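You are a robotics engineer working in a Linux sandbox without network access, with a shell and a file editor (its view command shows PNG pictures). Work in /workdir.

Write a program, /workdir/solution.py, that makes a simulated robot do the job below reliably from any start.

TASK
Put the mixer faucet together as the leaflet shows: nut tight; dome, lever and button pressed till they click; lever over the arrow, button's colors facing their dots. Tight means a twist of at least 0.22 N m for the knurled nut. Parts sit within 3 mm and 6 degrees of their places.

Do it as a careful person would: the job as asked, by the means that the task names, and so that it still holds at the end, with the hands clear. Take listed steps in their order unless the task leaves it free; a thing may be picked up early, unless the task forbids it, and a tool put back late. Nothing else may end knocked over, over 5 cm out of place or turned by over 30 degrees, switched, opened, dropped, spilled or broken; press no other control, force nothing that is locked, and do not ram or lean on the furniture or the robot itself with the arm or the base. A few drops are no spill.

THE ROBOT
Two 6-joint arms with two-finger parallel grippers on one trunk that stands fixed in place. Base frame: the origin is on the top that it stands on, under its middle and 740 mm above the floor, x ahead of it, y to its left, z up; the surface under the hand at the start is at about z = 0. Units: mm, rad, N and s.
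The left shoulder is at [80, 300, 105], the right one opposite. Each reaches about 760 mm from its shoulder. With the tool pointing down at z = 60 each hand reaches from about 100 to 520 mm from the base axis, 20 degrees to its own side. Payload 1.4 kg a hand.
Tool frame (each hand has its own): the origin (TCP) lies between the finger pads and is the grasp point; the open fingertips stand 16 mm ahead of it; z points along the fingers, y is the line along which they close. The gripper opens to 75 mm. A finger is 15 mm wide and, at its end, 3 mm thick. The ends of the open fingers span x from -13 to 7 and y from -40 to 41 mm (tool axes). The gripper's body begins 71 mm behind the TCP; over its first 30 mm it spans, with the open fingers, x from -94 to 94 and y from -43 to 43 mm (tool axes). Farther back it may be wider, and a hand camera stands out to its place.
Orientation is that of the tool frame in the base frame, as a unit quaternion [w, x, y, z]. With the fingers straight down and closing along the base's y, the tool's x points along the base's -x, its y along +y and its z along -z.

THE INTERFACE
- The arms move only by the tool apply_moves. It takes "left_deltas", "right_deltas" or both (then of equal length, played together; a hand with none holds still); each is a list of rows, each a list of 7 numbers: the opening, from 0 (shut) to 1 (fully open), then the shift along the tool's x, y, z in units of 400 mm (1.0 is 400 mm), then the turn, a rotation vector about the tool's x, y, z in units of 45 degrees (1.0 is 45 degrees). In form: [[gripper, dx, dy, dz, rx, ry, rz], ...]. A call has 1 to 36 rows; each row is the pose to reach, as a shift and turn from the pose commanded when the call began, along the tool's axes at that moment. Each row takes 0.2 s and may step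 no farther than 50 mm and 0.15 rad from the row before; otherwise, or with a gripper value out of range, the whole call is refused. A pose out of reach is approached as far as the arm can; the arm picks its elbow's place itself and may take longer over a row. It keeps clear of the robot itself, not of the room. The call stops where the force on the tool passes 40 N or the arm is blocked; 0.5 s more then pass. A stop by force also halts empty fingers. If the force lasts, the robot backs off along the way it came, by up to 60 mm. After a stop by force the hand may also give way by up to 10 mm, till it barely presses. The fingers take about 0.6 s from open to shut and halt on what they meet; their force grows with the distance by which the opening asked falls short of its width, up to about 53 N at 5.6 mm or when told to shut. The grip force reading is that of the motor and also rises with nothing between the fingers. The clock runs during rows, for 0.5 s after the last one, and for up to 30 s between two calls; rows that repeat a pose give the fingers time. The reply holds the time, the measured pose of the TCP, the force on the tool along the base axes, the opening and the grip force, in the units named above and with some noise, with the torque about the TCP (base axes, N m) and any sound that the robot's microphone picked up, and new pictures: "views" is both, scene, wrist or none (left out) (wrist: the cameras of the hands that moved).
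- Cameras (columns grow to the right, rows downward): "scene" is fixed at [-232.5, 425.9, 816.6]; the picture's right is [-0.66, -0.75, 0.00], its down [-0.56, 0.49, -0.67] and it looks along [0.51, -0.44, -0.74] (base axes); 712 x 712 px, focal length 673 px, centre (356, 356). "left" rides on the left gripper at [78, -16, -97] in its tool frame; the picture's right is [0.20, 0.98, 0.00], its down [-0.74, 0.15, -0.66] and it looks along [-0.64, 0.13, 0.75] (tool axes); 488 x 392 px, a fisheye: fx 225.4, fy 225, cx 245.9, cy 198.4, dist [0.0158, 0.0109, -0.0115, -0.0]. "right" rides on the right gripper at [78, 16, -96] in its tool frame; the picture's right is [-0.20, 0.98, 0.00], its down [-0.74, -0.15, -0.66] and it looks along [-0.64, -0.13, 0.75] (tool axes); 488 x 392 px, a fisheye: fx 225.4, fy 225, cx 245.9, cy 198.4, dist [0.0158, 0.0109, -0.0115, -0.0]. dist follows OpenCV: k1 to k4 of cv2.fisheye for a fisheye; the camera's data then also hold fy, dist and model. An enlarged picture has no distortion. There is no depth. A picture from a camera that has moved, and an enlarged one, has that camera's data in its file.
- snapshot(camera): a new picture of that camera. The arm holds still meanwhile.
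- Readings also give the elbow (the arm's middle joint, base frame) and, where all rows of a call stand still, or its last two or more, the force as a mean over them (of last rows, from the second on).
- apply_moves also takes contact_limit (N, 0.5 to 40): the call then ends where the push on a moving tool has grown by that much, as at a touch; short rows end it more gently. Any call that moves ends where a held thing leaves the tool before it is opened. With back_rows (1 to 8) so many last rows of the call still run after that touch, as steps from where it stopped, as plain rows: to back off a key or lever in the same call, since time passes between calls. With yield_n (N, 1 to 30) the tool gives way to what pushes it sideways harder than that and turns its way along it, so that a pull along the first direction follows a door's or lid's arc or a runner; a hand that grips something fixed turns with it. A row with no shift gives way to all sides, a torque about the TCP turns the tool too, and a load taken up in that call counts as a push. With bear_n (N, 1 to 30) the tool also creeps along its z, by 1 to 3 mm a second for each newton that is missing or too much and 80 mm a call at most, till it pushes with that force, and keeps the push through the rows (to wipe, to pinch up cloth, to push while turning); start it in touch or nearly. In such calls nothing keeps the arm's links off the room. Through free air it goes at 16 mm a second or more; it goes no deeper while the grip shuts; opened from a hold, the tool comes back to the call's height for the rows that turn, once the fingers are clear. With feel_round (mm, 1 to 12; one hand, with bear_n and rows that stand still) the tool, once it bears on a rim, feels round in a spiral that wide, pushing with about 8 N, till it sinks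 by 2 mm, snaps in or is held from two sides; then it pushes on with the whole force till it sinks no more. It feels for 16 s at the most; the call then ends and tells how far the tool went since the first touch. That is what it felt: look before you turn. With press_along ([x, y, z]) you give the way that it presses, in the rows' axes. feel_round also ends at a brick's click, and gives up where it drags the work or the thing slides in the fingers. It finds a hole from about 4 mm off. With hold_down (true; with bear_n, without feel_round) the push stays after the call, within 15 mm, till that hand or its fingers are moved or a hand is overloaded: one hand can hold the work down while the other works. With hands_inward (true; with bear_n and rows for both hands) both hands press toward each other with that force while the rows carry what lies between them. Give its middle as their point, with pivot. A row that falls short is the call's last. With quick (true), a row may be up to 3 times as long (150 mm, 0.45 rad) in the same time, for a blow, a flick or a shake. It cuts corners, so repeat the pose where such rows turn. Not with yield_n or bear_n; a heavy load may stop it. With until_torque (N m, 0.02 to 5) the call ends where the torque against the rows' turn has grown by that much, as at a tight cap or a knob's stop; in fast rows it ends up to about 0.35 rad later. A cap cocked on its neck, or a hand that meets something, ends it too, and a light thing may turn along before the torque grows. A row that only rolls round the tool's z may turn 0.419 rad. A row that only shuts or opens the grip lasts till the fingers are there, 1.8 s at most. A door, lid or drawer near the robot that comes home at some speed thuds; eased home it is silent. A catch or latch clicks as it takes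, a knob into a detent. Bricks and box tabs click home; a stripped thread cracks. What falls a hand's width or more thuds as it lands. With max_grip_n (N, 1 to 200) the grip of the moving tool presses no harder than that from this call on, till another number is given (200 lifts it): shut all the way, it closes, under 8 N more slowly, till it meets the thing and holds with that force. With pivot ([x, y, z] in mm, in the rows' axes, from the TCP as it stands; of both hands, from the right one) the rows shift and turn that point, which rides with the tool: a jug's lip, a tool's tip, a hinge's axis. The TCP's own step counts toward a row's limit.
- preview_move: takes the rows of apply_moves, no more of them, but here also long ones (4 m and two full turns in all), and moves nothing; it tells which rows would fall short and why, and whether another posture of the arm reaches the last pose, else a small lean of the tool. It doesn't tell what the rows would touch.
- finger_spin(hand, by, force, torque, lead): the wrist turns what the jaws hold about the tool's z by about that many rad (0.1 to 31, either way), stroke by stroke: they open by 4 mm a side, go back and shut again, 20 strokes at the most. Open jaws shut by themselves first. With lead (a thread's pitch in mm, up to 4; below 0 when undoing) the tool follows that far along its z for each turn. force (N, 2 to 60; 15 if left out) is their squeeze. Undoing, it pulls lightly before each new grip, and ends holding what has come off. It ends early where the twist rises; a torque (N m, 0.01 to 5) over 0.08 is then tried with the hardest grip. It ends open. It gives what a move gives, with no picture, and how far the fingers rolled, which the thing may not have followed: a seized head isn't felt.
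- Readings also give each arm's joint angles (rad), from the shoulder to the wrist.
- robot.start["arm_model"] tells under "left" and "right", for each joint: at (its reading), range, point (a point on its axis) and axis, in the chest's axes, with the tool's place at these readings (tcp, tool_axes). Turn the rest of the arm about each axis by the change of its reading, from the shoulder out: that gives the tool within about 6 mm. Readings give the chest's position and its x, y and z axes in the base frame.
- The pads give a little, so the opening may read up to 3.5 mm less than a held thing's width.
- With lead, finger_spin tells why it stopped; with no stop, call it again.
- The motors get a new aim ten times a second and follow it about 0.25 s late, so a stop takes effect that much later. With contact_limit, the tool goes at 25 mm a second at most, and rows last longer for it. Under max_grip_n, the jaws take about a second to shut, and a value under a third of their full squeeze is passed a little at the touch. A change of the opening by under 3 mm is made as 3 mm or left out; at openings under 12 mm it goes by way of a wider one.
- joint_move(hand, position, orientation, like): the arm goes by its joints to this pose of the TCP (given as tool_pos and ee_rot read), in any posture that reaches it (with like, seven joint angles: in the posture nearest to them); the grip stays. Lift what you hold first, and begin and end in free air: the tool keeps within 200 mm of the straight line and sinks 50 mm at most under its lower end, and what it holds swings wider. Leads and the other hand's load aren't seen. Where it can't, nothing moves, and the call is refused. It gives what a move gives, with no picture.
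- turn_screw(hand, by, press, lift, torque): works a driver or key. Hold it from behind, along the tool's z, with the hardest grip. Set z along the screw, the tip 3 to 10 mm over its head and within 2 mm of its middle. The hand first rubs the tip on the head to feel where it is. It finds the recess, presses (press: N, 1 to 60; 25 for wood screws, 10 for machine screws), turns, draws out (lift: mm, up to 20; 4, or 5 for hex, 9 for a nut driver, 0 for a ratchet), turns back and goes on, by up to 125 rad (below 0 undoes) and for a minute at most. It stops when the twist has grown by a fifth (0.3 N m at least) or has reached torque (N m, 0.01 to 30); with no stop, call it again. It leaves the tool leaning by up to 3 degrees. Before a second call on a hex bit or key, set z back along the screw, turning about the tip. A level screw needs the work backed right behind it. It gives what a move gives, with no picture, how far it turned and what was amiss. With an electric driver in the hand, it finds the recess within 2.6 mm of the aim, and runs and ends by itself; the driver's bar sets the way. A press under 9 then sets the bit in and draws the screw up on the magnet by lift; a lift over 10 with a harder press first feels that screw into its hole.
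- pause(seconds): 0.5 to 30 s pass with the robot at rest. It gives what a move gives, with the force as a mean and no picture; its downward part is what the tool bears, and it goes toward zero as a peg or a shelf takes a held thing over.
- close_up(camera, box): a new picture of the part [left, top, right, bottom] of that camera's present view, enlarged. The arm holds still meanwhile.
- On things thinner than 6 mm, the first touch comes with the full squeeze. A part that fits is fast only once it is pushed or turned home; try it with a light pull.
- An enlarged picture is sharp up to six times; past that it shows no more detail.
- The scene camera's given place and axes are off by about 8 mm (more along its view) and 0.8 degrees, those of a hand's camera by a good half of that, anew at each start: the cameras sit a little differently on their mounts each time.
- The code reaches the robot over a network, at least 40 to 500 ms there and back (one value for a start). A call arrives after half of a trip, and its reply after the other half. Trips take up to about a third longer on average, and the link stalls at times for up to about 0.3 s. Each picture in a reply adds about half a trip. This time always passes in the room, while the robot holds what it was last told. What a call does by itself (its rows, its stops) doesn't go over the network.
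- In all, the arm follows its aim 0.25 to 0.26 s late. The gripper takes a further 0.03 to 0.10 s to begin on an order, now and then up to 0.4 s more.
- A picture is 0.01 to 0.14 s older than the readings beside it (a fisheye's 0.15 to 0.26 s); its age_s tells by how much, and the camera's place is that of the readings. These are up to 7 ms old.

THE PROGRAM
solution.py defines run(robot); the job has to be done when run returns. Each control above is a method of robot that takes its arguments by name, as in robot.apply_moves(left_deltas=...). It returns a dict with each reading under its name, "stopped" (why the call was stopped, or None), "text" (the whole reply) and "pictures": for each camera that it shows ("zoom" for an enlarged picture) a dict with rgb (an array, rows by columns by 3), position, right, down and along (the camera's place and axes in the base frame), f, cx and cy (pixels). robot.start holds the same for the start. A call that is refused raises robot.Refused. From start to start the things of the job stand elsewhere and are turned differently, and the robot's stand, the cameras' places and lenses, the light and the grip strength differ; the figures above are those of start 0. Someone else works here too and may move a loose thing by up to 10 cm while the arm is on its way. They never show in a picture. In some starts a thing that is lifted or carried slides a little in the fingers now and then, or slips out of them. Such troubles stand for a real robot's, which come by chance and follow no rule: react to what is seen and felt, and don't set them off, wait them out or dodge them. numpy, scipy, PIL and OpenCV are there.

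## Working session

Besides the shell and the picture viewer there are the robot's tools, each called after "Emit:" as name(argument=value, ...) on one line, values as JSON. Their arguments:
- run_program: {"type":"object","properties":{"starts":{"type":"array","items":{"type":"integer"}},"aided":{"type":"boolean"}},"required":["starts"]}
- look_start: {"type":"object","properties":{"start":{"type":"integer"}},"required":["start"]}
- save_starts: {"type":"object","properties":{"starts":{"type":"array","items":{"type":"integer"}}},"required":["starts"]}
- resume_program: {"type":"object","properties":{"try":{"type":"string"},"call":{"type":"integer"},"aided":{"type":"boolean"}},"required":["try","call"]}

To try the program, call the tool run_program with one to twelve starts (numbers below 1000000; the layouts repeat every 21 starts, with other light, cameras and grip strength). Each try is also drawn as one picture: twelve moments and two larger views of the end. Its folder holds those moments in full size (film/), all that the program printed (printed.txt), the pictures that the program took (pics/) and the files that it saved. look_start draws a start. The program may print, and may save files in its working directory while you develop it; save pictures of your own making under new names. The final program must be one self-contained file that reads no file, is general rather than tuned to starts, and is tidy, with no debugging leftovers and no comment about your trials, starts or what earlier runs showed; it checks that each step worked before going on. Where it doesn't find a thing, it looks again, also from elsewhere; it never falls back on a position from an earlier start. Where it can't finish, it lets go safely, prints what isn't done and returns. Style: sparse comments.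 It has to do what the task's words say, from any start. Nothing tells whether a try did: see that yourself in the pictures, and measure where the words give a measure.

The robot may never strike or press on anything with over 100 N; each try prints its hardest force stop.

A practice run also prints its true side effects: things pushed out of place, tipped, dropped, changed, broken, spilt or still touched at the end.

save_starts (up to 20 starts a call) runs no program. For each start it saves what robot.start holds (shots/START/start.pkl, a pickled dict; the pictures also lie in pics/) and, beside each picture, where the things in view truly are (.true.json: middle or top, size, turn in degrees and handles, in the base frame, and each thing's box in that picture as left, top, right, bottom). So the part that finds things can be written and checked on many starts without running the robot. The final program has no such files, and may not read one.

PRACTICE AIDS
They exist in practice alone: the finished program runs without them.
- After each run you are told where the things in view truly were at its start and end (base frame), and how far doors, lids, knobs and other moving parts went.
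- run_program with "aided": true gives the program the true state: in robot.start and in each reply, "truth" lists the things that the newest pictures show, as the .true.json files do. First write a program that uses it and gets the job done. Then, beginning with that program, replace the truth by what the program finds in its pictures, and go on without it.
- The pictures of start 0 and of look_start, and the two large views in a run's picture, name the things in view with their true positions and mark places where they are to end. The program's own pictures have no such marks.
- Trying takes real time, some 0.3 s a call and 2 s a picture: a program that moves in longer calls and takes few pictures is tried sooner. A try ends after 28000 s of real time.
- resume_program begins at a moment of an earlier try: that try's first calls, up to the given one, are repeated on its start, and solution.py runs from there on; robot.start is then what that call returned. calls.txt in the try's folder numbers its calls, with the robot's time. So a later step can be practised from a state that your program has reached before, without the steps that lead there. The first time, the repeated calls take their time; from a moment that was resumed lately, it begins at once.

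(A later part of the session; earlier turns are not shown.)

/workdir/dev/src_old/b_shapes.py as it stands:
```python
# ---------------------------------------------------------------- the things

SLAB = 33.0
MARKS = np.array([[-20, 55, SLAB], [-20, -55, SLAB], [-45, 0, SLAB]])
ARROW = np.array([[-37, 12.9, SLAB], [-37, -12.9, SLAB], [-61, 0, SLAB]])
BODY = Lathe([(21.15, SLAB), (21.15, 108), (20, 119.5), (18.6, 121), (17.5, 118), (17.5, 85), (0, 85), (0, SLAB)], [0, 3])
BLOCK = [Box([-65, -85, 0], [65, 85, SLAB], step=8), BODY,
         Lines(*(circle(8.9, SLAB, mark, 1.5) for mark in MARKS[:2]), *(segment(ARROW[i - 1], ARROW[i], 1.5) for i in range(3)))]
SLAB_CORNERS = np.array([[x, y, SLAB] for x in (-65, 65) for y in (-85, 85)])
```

View /tmp/m.png

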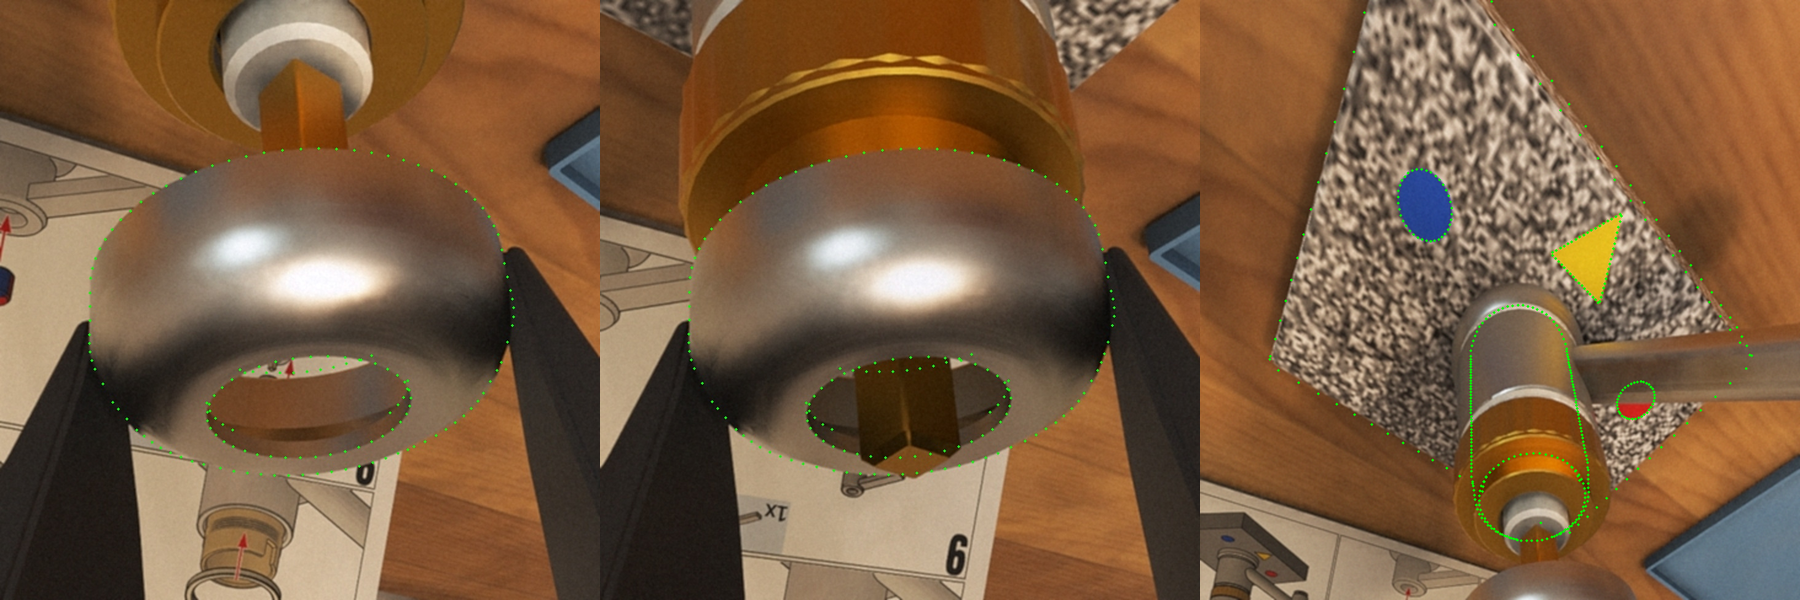

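```bash
cd /workdir; ls; wc -l src/*; cat src/a_geometry.py src/b_shapes.py
```

```text
dev
log.sh
mont.py
pics
runs
shots
solution.py
src
start0
survey.py
  241 src/a_geometry.py
   87 src/b_shapes.py
  265 src/c_vision.py
  244 src/d_arm.py
  178 src/e_cell.py
  172 src/f_job.py
 1187 total
"""Assembles the mixer faucet. Units: mm, rad, N. Poses are 4x4 matrices."""
import itertools

import cv2
import numpy as np
from scipy.optimize import least_squares
from scipy.spatial.transform import Rotation

rad = np.radians
norm = np.linalg.norm
inv = np.linalg.inv
UP = np.array([0.0, 0.0, 1.0])


class Trouble(Exception):
    """A step did not work."""


# ---------------------------------------------------------------- geometry

def pose(R, p):
    T = np.zeros(np.broadcast_shapes(np.shape(R)[:-2], np.shape(p)[:-1]) + (4, 4))
    T[..., :3, :3], T[..., :3, 3], T[..., 3, 3] = R, p, 1
    return T


def vector(*parts):
    return np.stack(np.broadcast_arrays(*parts), -1).astype(float)


def shift(x, y, z):
    return pose(np.eye(3), vector(x, y, z))


def turn(x, y, z):
    v = vector(x, y, z)
    return pose(Rotation.from_rotvec(v.reshape(-1, 3)).as_matrix().reshape(v.shape + (3,)), 0)


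def twist(x):
    return shift(*x[3:6]) @ turn(*x[:3])


def at(T, P):
    """Points moved by a pose, or by each of a stack of poses."""
    origin = T[..., :3, 3]
    return np.asarray(P) @ T[..., :3, :3].swapaxes(-1, -2) + (origin[..., None, :] if np.ndim(P) > 1 else origin)


def rotvec(T):
    return Rotation.from_matrix(T[..., :3, :3].reshape(-1, 3, 3)).as_rotvec().reshape(T.shape[:-2] + (3,))


def unit(v):
    return np.asarray(v, float) / np.maximum(norm(v, axis=-1, keepdims=True), 1e-12)


def wrap(a):
    return (a + np.pi) % (2 * np.pi) - np.pi


def heading(T):
    return np.arctan2(T[..., 1, 0], T[..., 0, 0])


def tilt(T):
    return np.arccos(np.clip(T[..., 2, 2], -1, 1))


def about(point, T):
    return shift(*point) @ T @ shift(*-np.asarray(point))


def level(T):
    return shift(T[0, 3], T[1, 3], 0) @ turn(0, 0, heading(T))


def raised(T, z):
    return shift(0, 0, z) @ T


def at_height(T, z):
    return raised(T, z - T[2, 3])


def between(A, B, step=30.0, angle=0.1):
    """Poses along the straight way from A to B, without A."""
    D = inv(A) @ B
    v = rotvec(D)
    n = int(max(norm(D[:3, 3]) / step, norm(v) / angle)) + 1
    return A @ twist(np.outer(np.r_[v, D[:3, 3]], np.arange(1, n + 1) / n))


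def leaning(azimuth, lean):
    """Tool axes with level jaws, the fingers leaning from straight down toward the azimuth."""
    return turn(0, 0, azimuth) @ turn(0, np.pi - lean, 0)


def circle(r, z, centre=(0, 0), step=2.0):
    a = np.linspace(0, 2 * np.pi, max(20, int(2 * np.pi * r / step)), endpoint=False)
    return (np.c_[centre[0] + r * np.cos(a), centre[1] + r * np.sin(a), z + 0 * a],
            np.c_[-np.sin(a), np.cos(a), 0 * a])


def segment(a, b, step=2.0):
    a, b = np.array(a, float), np.array(b, float)
    n = max(1, int(norm(b - a) / step))
    return a + (b - a) * ((np.arange(n) + 0.5) / n)[:, None], np.tile(unit(b - a), (n, 1))


def join(curves):
    curves = [(np.zeros((0, 3)), np.zeros((0, 3)))] + list(curves)
    return np.vstack([c[0] for c in curves]), np.vstack([c[1] for c in curves])


class Lathe:
    """A turned solid. The outline runs up the outside and down the inside; rims index its sharp corners."""

    def __init__(self, outline, rims=(), frame=np.eye(4), step=2.0):
        self.outline, self.rims, self.frame, self.step = np.array(outline, float), rims, frame, step
        self.inward = inv(frame)
        self.circles = [circle(r, z, step=step) for r, z in self.outline]
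        self.low = self.outline[:, 1].min() - 10
        width, height = ((self.outline.max(0) - [0, self.low] + 10) * 5).astype(int)
        solid = np.zeros((height, width), np.uint8)
        cv2.fillPoly(solid, [np.round((self.outline - [0, self.low]) * 5).astype(np.int32)], 1)
        inner = np.maximum(cv2.distanceTransform(solid, cv2.DIST_L2, 5) - 1, 0)
        self.field = (cv2.distanceTransform(1 - solid, cv2.DIST_L2, 5) - inner) / 5

    def distance(self, P):
        Q = at(self.inward, P)
        r, z = np.hypot(Q[..., 0], Q[..., 1]) * 5, (Q[..., 2] - self.low) * 5
        i, j = np.clip(z, 0, self.field.shape[0] - 1), np.minimum(r, self.field.shape[1] - 1)
        return self.field[(i + 0.5).astype(int), (j + 0.5).astype(int)] + np.hypot(z - i, r - j) / 5

    def edges(self, eye):
        e = at(self.inward, eye)
        sides = np.roll(self.outline, -1, 0) - self.outline
        curves = []
        for i, ((r, z), (dr, dz), (P, t)) in enumerate(zip(self.outline, sides, self.circles)):
            if r > 0 and self.rims:
                out = P[:, :2] @ e[:2] / r - r
                before, after = (side[1] * out > side[0] * (e[2] - z) for side in (sides[i - 1], sides[i]))
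                convex = sides[i - 1, 0] * dz > sides[i - 1, 1] * dr
                keep = before | after if i in self.rims else (before != after) & convex
                curves.append((P[keep], t[keep]))
            c = (r + (e[2] - z) * dr / dz) / max(np.hypot(e[0], e[1]), 1e-6) if dz > 0.5 else 1
            if abs(c) < 1:
                for a in np.arctan2(e[1], e[0]) + np.arccos(c) * np.array([1, -1]):
                    u = np.array([np.cos(a), np.sin(a)])
                    curves.append(segment([*(r * u), z], [*((r + dr) * u), z + dz], self.step))
        P, t = join(curves)
        return at(self.frame, P), t @ self.frame[:3, :3].T


class Box:
    def __init__(self, low, high, frame=np.eye(4), step=2.0):
        self.middle, self.half = np.add(high, low) / 2, np.subtract(high, low) / 2
        self.inward = inv(frame)
        corners = [np.where([i & 1, i & 2, i & 4], high, low) for i in range(8)]
        P, t = join(segment(corners[i], corners[i | b], step) for i in range(8) for b in (1, 2, 4) if not i & b)
        self.lines = at(frame, P), t @ frame[:3, :3].T

    def distance(self, P):
        d = abs(at(self.inward, P) - self.middle) - self.half
        return norm(np.maximum(d, 0), axis=-1) + np.minimum(d.max(-1), 0)

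    def edges(self, eye):
        return self.lines


class Lines:
    """Edges with no solid behind them."""

    def __init__(self, *curves):
        self.lines = join(curves)

    def distance(self, P):
        return np.full(P.shape[:-1], 1e3)

    def edges(self, eye):
        return self.lines


def rod(r, a, b):
    """A round bar between two points (x, z)."""
    way = np.subtract(b, a)
    return Lathe([(r, 0), (r, norm(way)), (0, norm(way)), (0, 0)], [], shift(a[0], 0, a[1]) @ turn(0, np.arctan2(*way), 0))


class Shape:
    """A solid made of pieces."""

    def __init__(self, *pieces):
        self.pieces, self.sketches = pieces, {}
        points = np.vstack([p.edges(eye)[0] for p in pieces for eye in np.r_[np.eye(3), -np.eye(3)] * 400])
        self.skin = points[np.unique(points // 7, axis=0, return_index=True)[1]]
        self.middle, self.half = (points.max(0) + points.min(0)) / 2, np.ptp(points, axis=0) / 2

    def distance(self, P, reach):
        """Signed distances; exact only within reach."""
        x, y, z = np.moveaxis(abs(P - self.middle) - self.half, -1, 0)
        d = np.maximum(np.maximum(x, y), z)
        near = d < reach
        if near.any():
            P = P[near]
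            d[near] = np.min([piece.distance(P) for piece in self.pieces], axis=0)
        return d

    def gap(self, T, points, radii):
        """The least distance from each set of balls to the shape in pose T, up to 30 mm."""
        inward, radii = inv(T), np.broadcast_to(radii, points.shape[-2])
        probes = points[..., ::6, :]
        near = ((abs(at(inward, probes) - self.middle) - self.half).max(-1) < 130).any(-1)
        gaps = np.full(near.shape, 30.0)
        if near.any():
            inward = np.broadcast_to(inward, near.shape + (4, 4))[near]
            gaps[near] = (self.distance(at(inward, points[near]), radii + 30) - radii).min(-1).clip(None, 30)
        return gaps

    def hides(self, P, eye):
        rays = P[:, None] + unit(eye - P)[:, None] * np.cumsum(np.linspace(0.5, 5, 45))[:, None]
        return self.distance(rays, 1).min(1) < -0.25

    def edges(self, eye):
        P, t = join(piece.edges(eye) for piece in self.pieces)
        seen = ~self.hides(P, eye)
        return P[seen], t[seen]

    def sketch(self, eyes, count):
        """For each eye, a few edge points and their directions."""
        ways = unit(eyes - self.middle)
        cells = np.round(np.arctan2(ways[:, 1], ways[:, 0]) / rad(15)) % 24 + 24 * np.round(np.arccos(ways[:, 2]) / rad(12))
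        cells, index = np.unique(cells, return_inverse=True)
        for cell in set(cells) - set(self.sketches):
            way = (turn(0, 0, rad(15) * (cell % 24)) @ turn(0, rad(12) * (cell // 24), 0))[:3, 2]
            edges = np.array(self.edges(self.middle + 250 * way), np.float32)
            self.sketches[cell] = edges[:, (np.arange(96) * 0.618034 % 1 * edges.shape[1]).astype(int)]
        return np.stack([self.sketches[cell][:, :count] for cell in cells], 1)[:, index]


# ---------------------------------------------------------------- the things
# The world frame is the block's: its origin lies on the table under the faucet, and the arrow points along -x.
# A part's origin is at its foot, and its lug, handle or tube points along -x.

SLAB, FLOOR = 33.0, 4.0
MARKS = np.array([[-20, 55, SLAB], [-20, -55, SLAB], [-45, 0, SLAB]])
ARROW = np.array([[-37, 12.9, SLAB], [-37, -12.9, SLAB], [-61, 0, SLAB]])
SLAB_CORNERS = np.array([[x, y, SLAB] for x in (-65, 65) for y in (-85, 85)])
BLOCK = Shape(Box([-65, -85, 0], [65, 85, SLAB], step=8),
              Lathe([(21.15, SLAB), (21.15, 108), (20, 119.5), (18.6, 121), (17.5, 118), (17.5, 85), (0, 85), (0, SLAB)], [0, 3]),
              Lines(*(circle(8.9, SLAB, mark, 1.5) for mark in MARKS[:2]), *(segment(ARROW[i - 1], ARROW[i], 1.5) for i in range(3))))

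FOOT = Shape(Lathe([(29, 0), (29, 6), (26.5, 10), (21.8, 10), (21.8, 0)], [0, 2, 3, 4]))
GLIDE = Shape(Lathe([(26.05, 0), (26.05, 2.5), (21.85, 2.5), (21.85, 0)], range(4)))
SPOUT = Shape(Lathe([(26.5, 0), (26.5, 50), (21.8, 50), (21.8, 0)], range(4)),
              rod(9.45, (-28, 20.6), (-105, 82.7)), rod(9.45, (-105, 82.7), (-124, 95.9)),
              Lathe([(12.45, 71.7), (12.45, 102.8), (8.45, 107.2), (0, 107.2), (0, 71.7)], range(3), shift(-131.7, 0, 0)))
CARTRIDGE = Shape(Lathe([(17.45, 0), (17.45, 36.3), (11, 36.3), (11, 52.8), (9.5, 54.5), (0, 54.5), (0, 0)], range(4)),
                  Box([-4.4, -4.4, 54], [4.4, 4.4, 75.1]), Box([-21, -3.75, 27.6], [-17, 3.75, 35.3], step=0.8))
NUT = Shape(Lathe([(26.6, 0), (26.6, 20), (20.1, 20), (20.1, 26.9), (11.8, 26.9), (11.8, 15), (20, 15), (20, 0)], range(5)))
DOME = Shape(Lathe([(27, 0), (27, 8.5), (25.5, 12), (23.4, 15), (20, 17), (12.7, 18), (12.7, 15.5), (20, 10), (20, 0)], [0, 5]))
LEVER = Shape(Lathe([(17, 0), (17, 28.4), (15.5, 30.5), (8.45, 30.5), (8.45, 23), (0, 23), (0, 0)], range(5)),
              Box([-91.6, -7.4, 20.6], [-15, 7.4, 26]))
BUTTON = Shape(Lathe([(7.5, 0), (7.5, 12), (6.6, 12.9), (0, 12.9), (0, 0)], [0, 1], step=1))

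RIM = [Box([-85, -135, 0], [-81, 135, 10], step=6), Box([81, -135, 0], [85, 135, 10], step=6),
       Box([-85, -135, 0], [85, -131, 10], step=6), Box([-85, 131, 0], [85, 135, 10], step=6)]
RING_RESTS = [Box([-70, y - 2, FLOOR], [-14, y + 2, 13]) for y in (-12, 12, 76, 100)] + [Box([27, 80.5, FLOOR], [57, 93.5, 74])]
LEVER_REST = [Box([-53, -94.5, FLOOR], [-31, -86.5, 23])]
TRAYS = [Shape(*RIM, *RING_RESTS), Shape(*RIM, *LEVER_REST)]

LEAFLET_ZONE = Shape(Box([0, -340, -40], [150, 340, 310], shift(105, 0, 0) @ turn(0, rad(27), 0), step=30))
WALL = -555.0
MAST = Shape(Lathe([(70, 0), (70, 600), (0, 600), (0, 0)], [0, 1], step=30))
PLINTH = Shape(Lathe([(38, 0), (38, 50), (50, 60), (50, 100), (0, 100), (0, 0)], [0, 3], step=30))
UPPER_ARM = Shape(Box([-38, -45, -35], [38, 45, 300], step=30))
FOREARM = Shape(Box([-45, -45, -40], [290, 45, 105], step=30))
HAND = Shape(Box([-100, -65, -260], [105, 65, 16], step=30))


class Thing:
    def __init__(self, name, shape, place=None):
        self.name, self.shape, self.pose = name, shape, place

    def points(self):
        return at(self.pose, self.shape.skin)

    def middle(self):
        return at(self.pose, self.shape.middle)

    def hides(self, P, eye):
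        inward = inv(self.pose)
        return self.shape.hides(at(inward, P), at(inward, eye))


class Part(Thing):
    """Its foot meets the faucet at the height entry and ends at seat; the fingers stop short of that by drop.

    Grips are heights of the fingertips over the foot, the best first. Slopes are the part's tilts at rest.
    """

    def __init__(self, name, shape, width, grips, entry, seat, drop=0, keyed=False, slopes=(0,)):
        super().__init__(name, shape)
        self.width, self.grips, self.entry, self.seat, self.drop = width, grips, entry, seat, drop
        self.keyed, self.slopes = keyed, slopes

    def core(self, T):
        """Points of the part in this pose, without the far end of its handle or tube."""
        return at(T, self.shape.skin[self.shape.skin[:, 0] > -65])

    def resting(self, x, y, yaw, floor, attitude):
        """Poses in which the part's lowest point lies on a floor."""
        return shift(x, y, floor - at(attitude, self.shape.skin)[..., 2].min(-1)) @ turn(0, 0, yaw) @ attitude


def kit():
    return [Part("foot ring", FOOT, 57, (0,), 121, 33, drop=12),
            Part("lower glide ring", GLIDE, 51, (-4, -0.5), 121, 44.5, drop=12),
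            Part("spout", SPOUT, 52, (14, 27, 36), 121, 48, keyed=True, slopes=(-32, 0)),
            Part("upper glide ring", GLIDE, 51, (-4, -0.5), 121, 99, drop=8),
            Part("cartridge", CARTRIDGE, 22, (41,), 121, 85, keyed=True),
            Part("nut", NUT, 53, (4,), 124, 103.5),
            Part("dome", DOME, 53, (0.5,), 131, 124.5),
            Part("lever", LEVER, 34, (7,), 160, 143.5, keyed=True, slopes=(-15, 0)),
            Part("button", BUTTON, 15, (8,), 174, 167, keyed=True)]
```

```bash
cd /workdir; cat src/c_vision.py
```

```text
# ---------------------------------------------------------------- pictures

def camera_pose(picture):
    axes = np.c_[picture["right"], picture["down"], picture["along"]]
    return pose(Rotation.from_matrix(axes).as_matrix(), picture["position"])


class View:
    """An undistorted picture with its camera's pose."""

    def __init__(self, picture, camera):
        self.rgb, self.f, self.camera = picture["rgb"], picture["f"], camera
        self.centre = np.array([picture["cx"], picture["cy"]]) - 0.5
        gain = 110 / max(self.rgb.mean(), 30)
        self.smooth = cv2.GaussianBlur(10 * np.sqrt(self.rgb.astype(np.float32) * np.float32(gain) + 8), (0, 0), 1.0)
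        self.free = np.ones(self.rgb.shape[:2], np.float32)
        self.edge_maps = {}

    @property
    def eye(self):
        return self.camera[:3, 3]

    def pixel(self, P):
        C = at(inv(self.camera), P)
        return C[..., :2] / np.maximum(C[..., 2:], 1e-3) * self.f + self.centre

    def zoom(self, point):
        """Pixels per mm."""
        return self.f / norm(point - self.eye)

    def slopes(self, P, pivot, ways):
        """How far the points' pixels move along these ways with a turn about the pivot and a shift."""
        C = at(inv(self.camera), P)
        g = (np.c_[ways, -(ways * C[:, :2]).sum(1) / C[:, 2]] * self.f / C[:, 2:]) @ self.camera[:3, :3].T
        return np.c_[np.cross(P - pivot, g), g]

    def on_plane(self, uv, z):
        way = vector(*np.moveaxis((uv - self.centre) / self.f, -1, 0), 1) @ self.camera[:3, :3].T
        return self.eye + way * (z - self.eye[2]) / np.minimum(way[..., 2:], -1e-3)

    def sample(self, image, uv, border=cv2.BORDER_REPLICATE):
        grid = np.clip(uv, -9, 9999).astype(np.float32).reshape(len(uv), -1, 2)
        values = cv2.remap(image, grid, None, cv2.INTER_LINEAR, borderMode=border)
        return values.reshape(uv.shape[:-1] + image.shape[2:])

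    def colours(self, P):
        return self.sample(self.rgb, self.pixel(P)).astype(float)

    def shows(self, P):
        return self.sample(self.free, self.pixel(P), cv2.BORDER_CONSTANT) > 0.99

    def blank(self, P):
        """Leaves out the outline of these points."""
        cv2.fillConvexPoly(self.free, cv2.convexHull(np.clip(self.pixel(P), -20000, 20000).astype(np.int32)), 0)

    def outline(self, shape, T, screens):
        """The shape's edges that this view should show, and their share of all."""
        P, t = shape.edges(at(inv(T), self.eye))
        seen = np.ones(len(P), bool)
        for screen in screens:
            seen &= ~screen.hides(at(T, P), self.eye)
        seen &= self.shows(at(T, P))
        return P[seen], t[seen], seen.mean()

    def find_edges(self, P, t, reach):
        """Searches across each edge: gives its normals, offsets (px) and weights."""
        uv = self.pixel(P)
        way = unit(self.pixel(P + 0.01 * t) - uv)
        normal = np.c_[-way[:, 1], way[:, 0]]
        k = np.arange(-int(reach) - 2, int(reach) + 3)
        spots = uv[:, None] + normal[:, None] * k[:, None]
        profile = sum(self.sample(self.smooth, spots + s * way[:, None]) for s in (-2, 0, 2)) / 3
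        g = norm(profile[:, 2:] - profile[:, :-2], axis=-1) / 2
        a, b, c, k = g[:, :-2], g[:, 1:-1], g[:, 2:], k[2:-2]
        peak = (b >= a) & (b > c) & (b > 0.8)
        best = (peak * np.sqrt(b) * np.exp(-(k / reach) ** 2)).argmax(1)
        pick = np.arange(len(P)), best
        offset = k[best] + 0.5 * (a - c)[pick] / np.minimum((a - 2 * b + c)[pick], -1e-6)
        weight = peak[pick] * np.minimum(b[pick] / 3, 1)
        return normal, np.where(weight > 0, offset, 0), weight

    def edge_map(self, slack):
        """For eight directions, how clearly an edge runs that way within so many pixels."""
        if slack not in self.edge_maps:
            gx, gy = (cv2.Sobel(self.smooth, -1, *order, scale=1 / 8) for order in ((1, 0), (0, 1)))
            doubled = (gy * gy - gx * gx).sum(-1) - 2j * (gx * gy).sum(-1)
            strength = np.clip((np.sqrt(abs(doubled)) - 0.6) / 3, 0, 1) * self.free
            disc = cv2.getStructuringElement(cv2.MORPH_ELLIPSE, (2 * (slack // 2) + 1,) * 2)
            maps = np.array([cv2.GaussianBlur(cv2.dilate(np.float32(strength * np.cos(np.angle(doubled) / 2 - a) ** 12), disc),
                                              (0, 0), 0.3 + slack / 3) for a in np.arange(8) * np.pi / 8])
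            maps = np.where(self.free > 0, maps - 0.7 * np.roll(maps, 4, 0), 0.1)
            self.edge_maps[slack] = np.pad(maps, ((0, 0), (1, 1), (1, 1)), constant_values=0.1).astype(np.float32)
        return self.edge_maps[slack]

    def rate(self, shape, poses, slack, count=96):
        """How well the picture's edges bear out each pose, to within slack mm."""
        C = (inv(self.camera) @ poses).astype(np.float32)
        R, origin = C[:, :3, :3], C[:, None, :3, 3]
        P, t = shape.sketch(-(origin @ R)[:, 0], count) @ R.swapaxes(1, 2)
        P += origin
        flat = P[..., :2] / np.maximum(P[..., 2:], 1)
        way = t[..., :2] - flat * t[..., 2:]
        maps = self.edge_map(int(np.clip(slack * self.zoom(poses[len(poses) // 2, :3, 3]), 1, 24)))
        u, v = np.moveaxis(np.clip(flat * np.float32(self.f) + np.float32(self.centre + 1.5), 0, len(maps[0]) - 1).astype(int), -1, 0)
        return maps[np.rint(np.arctan2(way[..., 1], way[..., 0]) * np.float32(8 / np.pi)).astype(int) % 8, v, u].mean(1)

    def solve(self, T, P, uv, firmness=0.0):
        """The pose, near T, that puts the points P on the pixels uv; also their misses."""
        x = np.zeros(6)
        prior = firmness * np.diag(1 / np.repeat([0.07, 15], 3) ** 2) + 1e-9 * np.eye(6)
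        for scale in (30, 10, 4, 2, 1, 0.7, 0.5, 0.5):
            W = at(T, P)
            miss = uv - self.pixel(W)
            J = np.vstack([self.slopes(W, W.mean(0), np.tile(axis, (len(P), 1))) for axis in np.eye(2)])
            w = np.tile(1 / (1 + (norm(miss, axis=1) / scale) ** 2), 2) if len(P) > 8 else np.ones(len(J))
            step = np.linalg.solve((J.T * w) @ J + prior, (J.T * w) @ miss.T.ravel() - prior @ x)
            x, T = x + step, about(W.mean(0), twist(step)) @ T
        return T, uv - self.pixel(at(T, P))


def fit(views, shape, T, doubt, reaches=(2, 1.5, 1, 0.7, 0.5), screens=()):
    """Draws a shape's edges onto those in the views. Doubt: how far off T's turns and shifts may be. Gives pose and score."""
    prior, moved = np.diag(10 / np.square(doubt)), np.zeros(6)
    for i, reach in enumerate(reaches):
        if i % 3 == 0:
            outlines = [(view, *view.outline(shape, T, screens)) for view in views]
            outlines = [(view, P, t) for view, P, t, share in outlines if len(P) > 12 and share > 0.15]
            if not outlines:
                return T, 0.0
        rows = []
        for view, P, t in outlines:
            pixels = max(reach * view.zoom(T[:3, 3]), 2)
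            normal, offset, weight = view.find_edges(at(T, P), t @ T[:3, :3].T, pixels)
            rows.append((view.slopes(at(T, P), T[:3, 3], normal), offset, weight, np.full(len(P), pixels)))
        J, offset, weight, pixels = map(np.concatenate, zip(*rows))
        step = np.zeros(6)
        for sharpness in (1, 2, 3):
            w = weight / (1 + ((offset - J @ step) * sharpness / pixels) ** 2) ** 2
            step = np.linalg.solve((J.T * w) @ J + prior, (J.T * w) @ offset - prior @ moved)
        moved, T = moved + step, about(T[:3, 3], twist(step)) @ T
    return T, float(np.mean(weight * np.exp(-2 * ((offset - J @ step) / pixels) ** 2)))


def refine(views, shape, guesses, doubt, slacks=(3, 1.5, 0.8), screens=()):
    """Searches round the guessed poses, ever more finely, and fits the best. Gives pose and score."""
    dice, poses = np.random.default_rng(0), np.reshape(guesses, (-1, 4, 4))
    for i, slack in enumerate(slacks):
        steps = twist((dice.normal(size=(3000, 6)) * doubt * 0.4 ** i).T)
        steps[:len(poses)] = np.eye(4)
        poses = poses[np.arange(3000) % len(poses)]
        pivots = shift(*at(poses, shape.middle).T)
        poses = pivots @ steps @ inv(pivots) @ poses
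        poses = poses[np.argsort(-sum(view.rate(shape, poses, slack) for view in views))[:40]]
    return max((fit(views, shape, T, doubt, screens=screens) for T in poses[[0, 2, 6]]), key=lambda result: result[1])


def spot_block(view):
    """The block's pose from its two dots and its arrow, or None."""
    hue, sat, val = cv2.split(cv2.cvtColor(cv2.GaussianBlur(view.rgb, (0, 0), 0.8), cv2.COLOR_RGB2HSV))
    hues = ((hue < 8) | (hue > 168), (hue > 100) & (hue < 132), (hue > 16) & (hue < 36))
    islands = [[], [], []]
    for colour, found in zip(hues, islands):
        for floor in (120, 170):
            _, _, stats, middles = cv2.connectedComponentsWithStats(np.uint8(colour & (sat > floor) & (val > 40)))
            for stat, uv in zip(stats[1:], middles[1:]):
                if stat[4] < 12:
                    continue
                p, *near = view.on_plane(uv + [[0, 0], [1, 0], [0, 1]], SLAB)
                area = stat[4] * norm(np.cross(*(near - p)))
                if 100 < area < 600 and stat[4] > 0.3 * stat[2] * stat[3] and norm(p) < 800:
                    found.append((uv, p))
    best, least = None, 0.25
    for marks in itertools.product(*islands):
        red, blue, arrow = (complex(*p[:2]) for _, p in marks)
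        scale = (red - blue) / complex(*(MARKS[0] - MARKS[1])[:2])
        miss = abs(arrow - (red + blue) / 2 - scale * (MARKS[2, 0] - MARKS[0, 0])) / 60 + abs(abs(scale) - 1) / 2
        if miss < least:
            origin = (red + blue) / 2 - scale * MARKS[0, 0]
            best, least = (shift(origin.real, origin.imag, 0) @ turn(0, 0, np.angle(scale)), marks), miss
    return None if best is None else view.solve(best[0], MARKS, np.array([uv for uv, _ in best[1]]), 1.0)[0]


class Granite:
    """A map of the block's speckled top, made from this run's pictures; it gives the block's pose exactly."""
    SCALE = 2.5
    GRID = np.stack(np.meshgrid(np.arange(-80, 80, 1 / SCALE), np.arange(-100, 100, 1 / SCALE), [SLAB],
                                indexing="ij"), -1)[:, :, 0]

    def __init__(self, views, poses):
        self.map, self.known = self.flatten(views[0], poses[0])
        pairs = [self.pairs(v, T, 24) for v, T in zip(views, poses)]
        usable = [(v, T, p) for v, T, p in zip(views, poses, pairs) if len(p[0]) > 25]
        if len(usable) < 4:
            raise Trouble("the block is not seen well enough")
        dots = np.median([[self.dot(v, v.solve(T, *p)[0], mark) for mark in MARKS[:2]] for v, T, p in usable], 0)

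        def warp(P, h):
            """Takes skew and perspective out of the map, and keeps the dots in their places."""
            z, (red, blue), marks = (Q[:, 0] + 1j * Q[:, 1] for Q in (P, dots, MARKS))
            z, red, blue = ((w + complex(*h[:2]) * w.conj()) / (1 + (h[2] * w.real + h[3] * w.imag) / 50) for w in (z, red, blue))
            z = marks[0] + (z - red) * (marks[1] - marks[0]) / (blue - red)
            return vector(z.real, z.imag, SLAB)

        h = least_squares(lambda h: np.concatenate([v.solve(T, warp(P, h), uv)[1].ravel() for v, T, (P, uv) in usable]),
                          np.zeros(4), loss="soft_l1", f_scale=0.3, max_nfev=12).x
        flats = [self.flatten(v, v.solve(T, warp(P, h), uv)[0]) for v, T, (P, uv) in usable]
        self.known = np.sum([ok for _, ok in flats], 0) > 0
        self.map = np.ma.median(np.ma.array([f for f, _ in flats], mask=[~ok for _, ok in flats]), 0).filled(0).astype(np.float32)

    def dot(self, view, T, mark):
        colour = view.colours(at(T, self.GRID))
        away = norm(self.GRID - mark, axis=-1)
        tint = colour[..., 0] - colour[..., 2]
        inner, outer = np.median(tint[away < 5]), np.median(tint[(away > 11) & (away < 14)])
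        return self.GRID[((tint - outer) / (inner - outer) > 0.5) & (away < 12)].mean(0)

    def flatten(self, view, T):
        way = unit(at(inv(T), view.eye) - self.GRID)
        along = np.clip(-(self.GRID * way)[..., :2].sum(-1) / np.maximum((way[..., :2] ** 2).sum(-1), 1e-6), 0, 95 / way[..., 2])
        clear = norm((self.GRID + along[..., None] * way)[..., :2], axis=-1) > 24
        ok = clear & view.shows(at(T, self.GRID)) & (abs(self.GRID[..., :2]) < [63, 83]).all(-1)
        flat = view.sample(view.rgb.astype(np.float32).mean(-1), view.pixel(at(T, self.GRID)))
        mean = cv2.GaussianBlur(flat, (0, 0), 8)
        return (flat - mean) / (mean + 10), ok

    def pairs(self, view, T, reach, half=13):
        """Map points and the pixels at which the view shows them."""
        flat, ok = self.flatten(view, T)
        usable = cv2.erode(np.uint8(ok & self.known), np.ones((2 * half + 1,) * 2, np.uint8))
        edge, points, moved = half + reach, [], []
        for i, j in itertools.product(*(range(edge, n - edge, 18) for n in flat.shape)):
            if not usable[i, j]:
                continue
            c = cv2.matchTemplate(flat[i - edge:i + edge + 1, j - edge:j + edge + 1],
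                                  self.map[i - half:i + half + 1, j - half:j + half + 1], cv2.TM_CCOEFF_NORMED)
            a, b = np.unravel_index(c.argmax(), c.shape)
            if c[a, b] > 0.65 and 0 < min(a, b) and max(a, b) < 2 * reach:
                fine = [0.5 * (u - w) / min(u - 2 * v + w, -1e-6) for u, v, w in (c[a - 1:a + 2, b], c[a, b - 1:b + 2])]
                points.append(self.GRID[i, j])
                moved.append(self.GRID[i, j] + np.r_[np.add([a, b], fine) - reach, 0] / self.SCALE)
        return np.reshape(points, (-1, 3)), view.pixel(at(T, np.reshape(moved, (-1, 3))))

    def track(self, view, T=np.eye(4)):
        """The block's pose, or None."""
        for reach in (28, 6):
            P, uv = self.pairs(view, T, reach)
            if len(P) < 20:
                return None
            T, miss = view.solve(T, P, uv)
        good = P[norm(miss, axis=1) < 0.7]
        return T if len(good) >= 20 and np.linalg.eigvalsh(np.cov(good[:, :2].T))[0] > 40 else None


def colour_turn(views, T):
    """The button's pose, turned so that its red half lies toward its +y."""
    angles = rad(np.arange(0, 360, 3))
    spots = np.concatenate([vector(r * np.cos(angles), r * np.sin(angles), 12.9) for r in (3, 4, 5)])
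    for _ in range(2):
        colours = np.mean([view.colours(at(T, spots)) for view in views], 0)
        tint = (colours[:, 0] - colours[:, 2]) / (colours[:, 0] + colours[:, 2] + 20)
        red = np.clip((tint - np.mean(np.percentile(tint, [20, 80]))) * 8, -1, 1) @ spots
        T = T @ turn(0, 0, np.arctan2(red[1], red[0]) - np.pi / 2)
    return T
```

```bash
cd /workdir; cat src/d_arm.py
```

```text
# ---------------------------------------------------------------- the arms

DEBUG = False
LOW = np.array([-2.583, -1.536, 0.035, -1.536, 0.035, -2.059])
HIGH = np.array([3.019, 2.059, 3.054, 1.536, 3.107, 2.059])
WRIST_TO_TCP = np.array([44, 0, 166.3])
SAG = rad([0, 0.06, 0.14, 0.2, 0.75, 0.5])
STIFFNESS = np.array([85, 85, 85, 10, 10, 10])


def links(side, q):
    """The frames of the six joints and of the tool; side is 1 for the left arm, -1 for the right."""
    q = np.moveaxis(q, -1, 0)
    steps = (shift(60, 300 * side, 105) @ turn(0, 0, -side * q[0]),
             shift(20, 0, 0) @ turn(0, q[1], 0),
             shift(0, 0, 264) @ turn(0, q[2] - np.pi / 2, 0),
             shift(245, 0, 60) @ turn(0, q[3] - np.pi / 2, 0),
             shift(0, 0, -74) @ turn(side * (q[4] - np.pi / 2), 0, 0),
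             turn(0, 0, side * q[5]),
             np.diag([-1, 1, -1, 1]) @ shift(*WRIST_TO_TCP))
    return np.array(list(itertools.accumulate(steps, np.matmul)))


def joints(side, T):
    """Joint angles for tool poses; nan where the arm is too short."""
    x, y, z = np.moveaxis(at(T, -WRIST_TO_TCP) - [60, 300 * side, 105], -1, 0)
    azimuth = np.arctan2(y, x)
    R = turn(0, 0, -azimuth) @ T
    pitch = np.arctan2(R[..., 0, 2], -R[..., 2, 2])
    yaw = np.arcsin(np.clip(R[..., 1, 2], -1, 1))
    r, z = np.hypot(x, y) - 20 - 74 * np.sin(pitch), z + 74 * np.cos(pitch)
    c = (264 ** 2 + r * r + z * z - 245 ** 2 - 60 ** 2) / (2 * 264 * np.hypot(r, z))
    upper = np.pi / 2 - np.arctan2(z, r) - np.arccos(np.where(abs(c) < 0.995, c, np.nan))
    fore = np.pi / 2 - np.arctan2(z - 264 * np.cos(upper), r - 264 * np.sin(upper)) + np.arctan2(60, 245)
    back = turn(0, -pitch, 0).swapaxes(-1, -2) @ R
    roll = np.arctan2(back[..., 0, 1], -back[..., 0, 0])
    return vector(-azimuth * side, upper, fore - upper, np.pi - pitch - fore, np.pi / 2 + side * yaw, -side * roll)


def levers(side, frames, point, force):
    """The torque (N m) that a force at a point puts on each joint."""
    axes = np.array([s * F[..., :3, i] for F, i, s in zip(frames, (2, 1, 1, 1, 0, 2), (-side, 1, 1, 1, side, side))])
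    return np.moveaxis((np.cross(point - frames[:6, ..., :3, 3], force) * axes).sum(-1), 0, -1) / 1000


def weight(side, q):
    frames = links(side, np.nan_to_num(q))
    masses = ((1, [0, 0, 132], 12), (2, [122, 0, 30], 9), (3, [0, 0, -37], 4), (5, [-5, 0, -60], 10))
    return sum(levers(side, frames, at(frames[i], p), -m * UP) * (np.arange(6) <= i) for i, p, m in masses)


def room(q):
    """How far the joints are from their stops."""
    return np.nan_to_num(np.minimum(q - LOW, HIGH - q).min(-1), nan=-1.0)


def finger(width, side):
    """Points on both faces of a finger, in the tool's frame."""
    points = []
    for z in (16, 11, 5, -3, -12, -22, -33, -45, -56):
        back, thickness = np.interp(z, [-58, -52, -39, 16], [-96, -80, -58, -6]), np.interp(z, [-55, -10, 16], [24, 7, 3])
        for x in np.linspace(back, 6.5, int((6.5 - back) / (4 + (16 - z) / 7)) + 1):
            points += [(x, side * (width / 2 + y), z) for y in (0, thickness)]
    return np.array(points)


def hand(width, side):
    """Balls (x, y, z, radius) that make up a hand."""
    fingers = np.r_[finger(width, 1), finger(width, -1)]
    palm = [(x, y, -73, 15) for x in np.linspace(-81, -7, 5) for y in np.linspace(-1, 1, 5) * max(28, width / 2 + 9)]
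    motor = [(-44, 0, z, 33) for z in (-110, -140, -170, -200)]
    camera = [(x, -16 * side * x / 84, -108, 12) for x in (10, 32, 54)] + [(84, -16 * side, -104, 22)]
    return np.r_[np.c_[fingers, np.zeros(len(fingers))], palm, motor, camera]


class Arm:
    """One arm. Its poses are true ones in the block's frame: the readings, put right by calibration."""

    def __init__(self, robot, name):
        self.robot, self.name, self.side = robot, name, 1 if name == "left" else -1
        self.lens = {k: v for k, v in robot.start["pictures"][name].items() if k != "rgb"}
        self.offsets, self.sag, self.stand = np.zeros(6), SAG, np.eye(4)
        self.read(robot.start)
        self.aim = self.motors.copy()
        self.given_mount = inv(links(self.side, self.motors)[-1]) @ camera_pose(self.lens)
        self.mount = self.given_mount
        self.opening, self.lead, self.load, self.hold = self.width, np.zeros(6), None, None

    def read(self, reply):
        self.reply = reply
        angles = np.delete(reply[self.name + "_joint angles"], 2)
        q = joints(self.side, pose(links(self.side, angles)[-1, :3, :3], reply[self.name + "_tool_pos"]))
        self.motors = q if abs(q - angles).max() < 0.02 else angles
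        self.width = reply[self.name + "_grip_width"]
        self.force = np.array(reply[self.name + "_ft_force"])

    def frames(self, motors):
        return self.stand @ links(self.side, motors + self.offsets + self.sag * weight(self.side, motors))

    def tool_at(self, motors):
        return self.frames(motors)[-1]

    @property
    def tool(self):
        return self.tool_at(self.motors)

    @property
    def carried(self):
        return self.tool @ self.hold

    @property
    def base(self):
        return at(self.stand, [60, 300 * self.side, 0])

    def motors_for(self, T):
        q = joints(self.side, inv(self.stand) @ T) - self.offsets
        return q - self.sag * weight(self.side, q)

    def azimuth(self, point):
        return np.arctan2(point[1] - self.base[1], point[0] - self.base[0])

    def parking(self):
        azimuth = max(0.6 * self.side, np.arcsin(np.clip((WALL + 135 - self.base[1]) / 230, -1, 0.3)))
        return self.motors_for(shift(*self.base) @ turn(0, 0, azimuth) @ shift(230, 0, 240) @ leaning(0, rad(25)))

    def play(self, aims, **options):
        """Runs through joint aims. Gives why the robot stopped, or None."""
        aims = np.array(aims)
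        for i in range(0, len(aims), 36):
            steps = inv(links(self.side, self.aim)[-1]) @ links(self.side, aims[i:i + 36])[-1]
            rows = np.c_[np.full(len(steps), min(self.opening / 75, 1.0)), steps[:, :3, 3] / 400, rotvec(steps) / (np.pi / 4)]
            self.read(self.robot.apply_moves(**{self.name + "_deltas": rows.tolist()}, **options))
            self.aim = aims[i:i + 36][-1]
            if self.reply["stopped"] or "bear_n" in options:
                self.slacken()
                break
        return self.reply["stopped"]

    def slacken(self):
        self.aim, self.lead = self.motors.copy(), np.zeros(6)

    def go(self, aims):
        """A move through free air."""
        stop = self.play(aims)
        if stop:
            raise Trouble(f"the {self.name} arm stopped: {stop}")
        self.aim = np.clip(self.aim, self.motors - 0.03, self.motors + 0.03)
        self.lead = self.aim - self.motors

    def grip(self, opening, **options):
        self.opening = opening
        return self.play([self.aim] * 2, **options)

    def trace(self, poses, push=0.0, **options):
        """Runs through tool poses, allowing for the joints' friction and bearing down with this force."""
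        poses = np.reshape(poses, (-1, 4, 4))
        q = self.motors_for(poses)
        if room(q).min() < 0:
            raise Trouble(f"out of the {self.name} arm's reach")
        path = [self.aim]
        for aim in q + self.lead + levers(self.side, self.frames(q), poses[:, :3, 3], -push * UP) / STIFFNESS:
            path += self.swing(path[-1], aim)
        return self.play(path[1:] + path[-1:], **options)

    def creep(self, T):
        """A step that also makes up for what the last one fell short."""
        if self.trace(T):
            raise Trouble(f"the {self.name} hand met something")
        self.lead = np.clip(self.aim - self.motors, -0.04, 0.04)

    def descend(self, T, point, tolerance):
        """Brings a point of the tool down to its place in ever shorter steps, so that the joints do not reverse."""
        tries = 4
        for _ in range(24):
            miss = at(self.tool, point) - at(T, point)
            centred = norm(miss[:2]) < tolerance
            if DEBUG: print("     ", miss, self.force)
            if miss[2] < tolerance:
                tries -= 1
                if centred or not tries:
                    return miss
            self.creep(raised(T, max(0.55 * miss[2] - (tolerance if centred else 0.2), min(miss[2] - 0.2, 0))))
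        raise Trouble(f"the {self.name} hand does not get down")

    def bear(self, force, **options):
        """Lets the robot push straight down with this force."""
        nominal = links(self.side, self.motors_for(raised(self.tool, [0, -10])))[-1]
        way = unit((inv(nominal[0]) @ nominal[1])[:3, 3])
        return self.play([self.aim] * 5, bear_n=force, press_along=way.tolist(), **options)

    def rise(self, height):
        """Straight up, as far as the arm reaches."""
        aims = self.motors_for(between(self.tool, raised(self.tool, height), 10))
        path = [self.aim]
        for aim in itertools.takewhile(lambda q: room(q) > 0, aims):
            path += self.swing(path[-1], aim)
        self.go(path)

    def swing(self, a, b):
        """Joint aims from a to b, in steps that a row may take."""
        for n in itertools.count(int(abs(b - a).max() / 0.1) + 1):
            aims = a + np.outer(0.5 - 0.5 * np.cos(np.linspace(0, np.pi, n + 1)), b - a)
            tools = links(self.side, aims)[-1]
            steps = inv(tools[:-1]) @ tools[1:]
            if norm(steps[:, :3, 3], axis=1).max() < 40 and norm(rotvec(steps), axis=1).max() < 0.13:
                return list(aims[1:])

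    def fisheye(self, C):
        r = np.maximum(np.hypot(C[..., 0], C[..., 1]), 1e-9)
        a = np.arctan2(r, C[..., 2])
        a = a * np.polyval([*self.lens["dist"][::-1], 1], np.minimum(a * a, 2))
        return C[..., :2] * (a / r)[..., None] * [self.lens["f"], self.lens["fy"]] + [self.lens["cx"], self.lens["cy"]]

    def look(self, points, margin=6):
        """An enlarged picture that holds these points."""
        uv = self.fisheye(at(inv(self.tool @ self.mount), points))
        low = np.clip(uv.min(0) - margin, [30, 0], [420, 300])
        high = np.clip(uv.max(0) + margin, low + 30, [458, 340])
        picture = self.robot.close_up(camera=self.name, box=[int(v) for v in (*low, *high)])["pictures"]["zoom"]
        motors = joints(self.side, camera_pose(picture) @ inv(self.given_mount))
        self.motors = motors if np.isfinite(motors).all() else self.motors
        view = View(picture, self.tool @ self.mount)
        view.motors = self.motors
        for side in (1, -1):
            view.blank(at(self.tool, finger(self.width - 2, side) * [1.05, 1.03, 1.05]))
        return view

    def calibrate(self, views, blocks):
        """Fits joint offsets, sag, camera mount and stand to the block's poses in these views."""
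        motors, cameras = np.array([v.motors for v in views]), inv(blocks) @ np.array([v.camera for v in views])
        spread = np.r_[[0.015] * 3, [0.04] * 3, [0.007] * 3, [4] * 3, [0.03] * 3, [20] * 3, SAG * 0.4 + 1e-5]
        stand, base = self.stand, self.base

        def misses(x):
            self.offsets, self.mount = x[:6], self.given_mount @ twist(x[6:12])
            self.stand, self.sag = about(base, twist(x[12:18])) @ stand, SAG + x[18:]
            D = inv(cameras) @ self.tool_at(motors) @ self.mount
            return np.r_[D[:, :3, 3].ravel(), 250 * rotvec(D).ravel(), 0.5 * x / spread]

        x = least_squares(misses, np.zeros(len(spread)), x_scale=spread, loss="soft_l1").x
        return np.sqrt(np.mean(misses(x)[:3 * len(motors)] ** 2))
```

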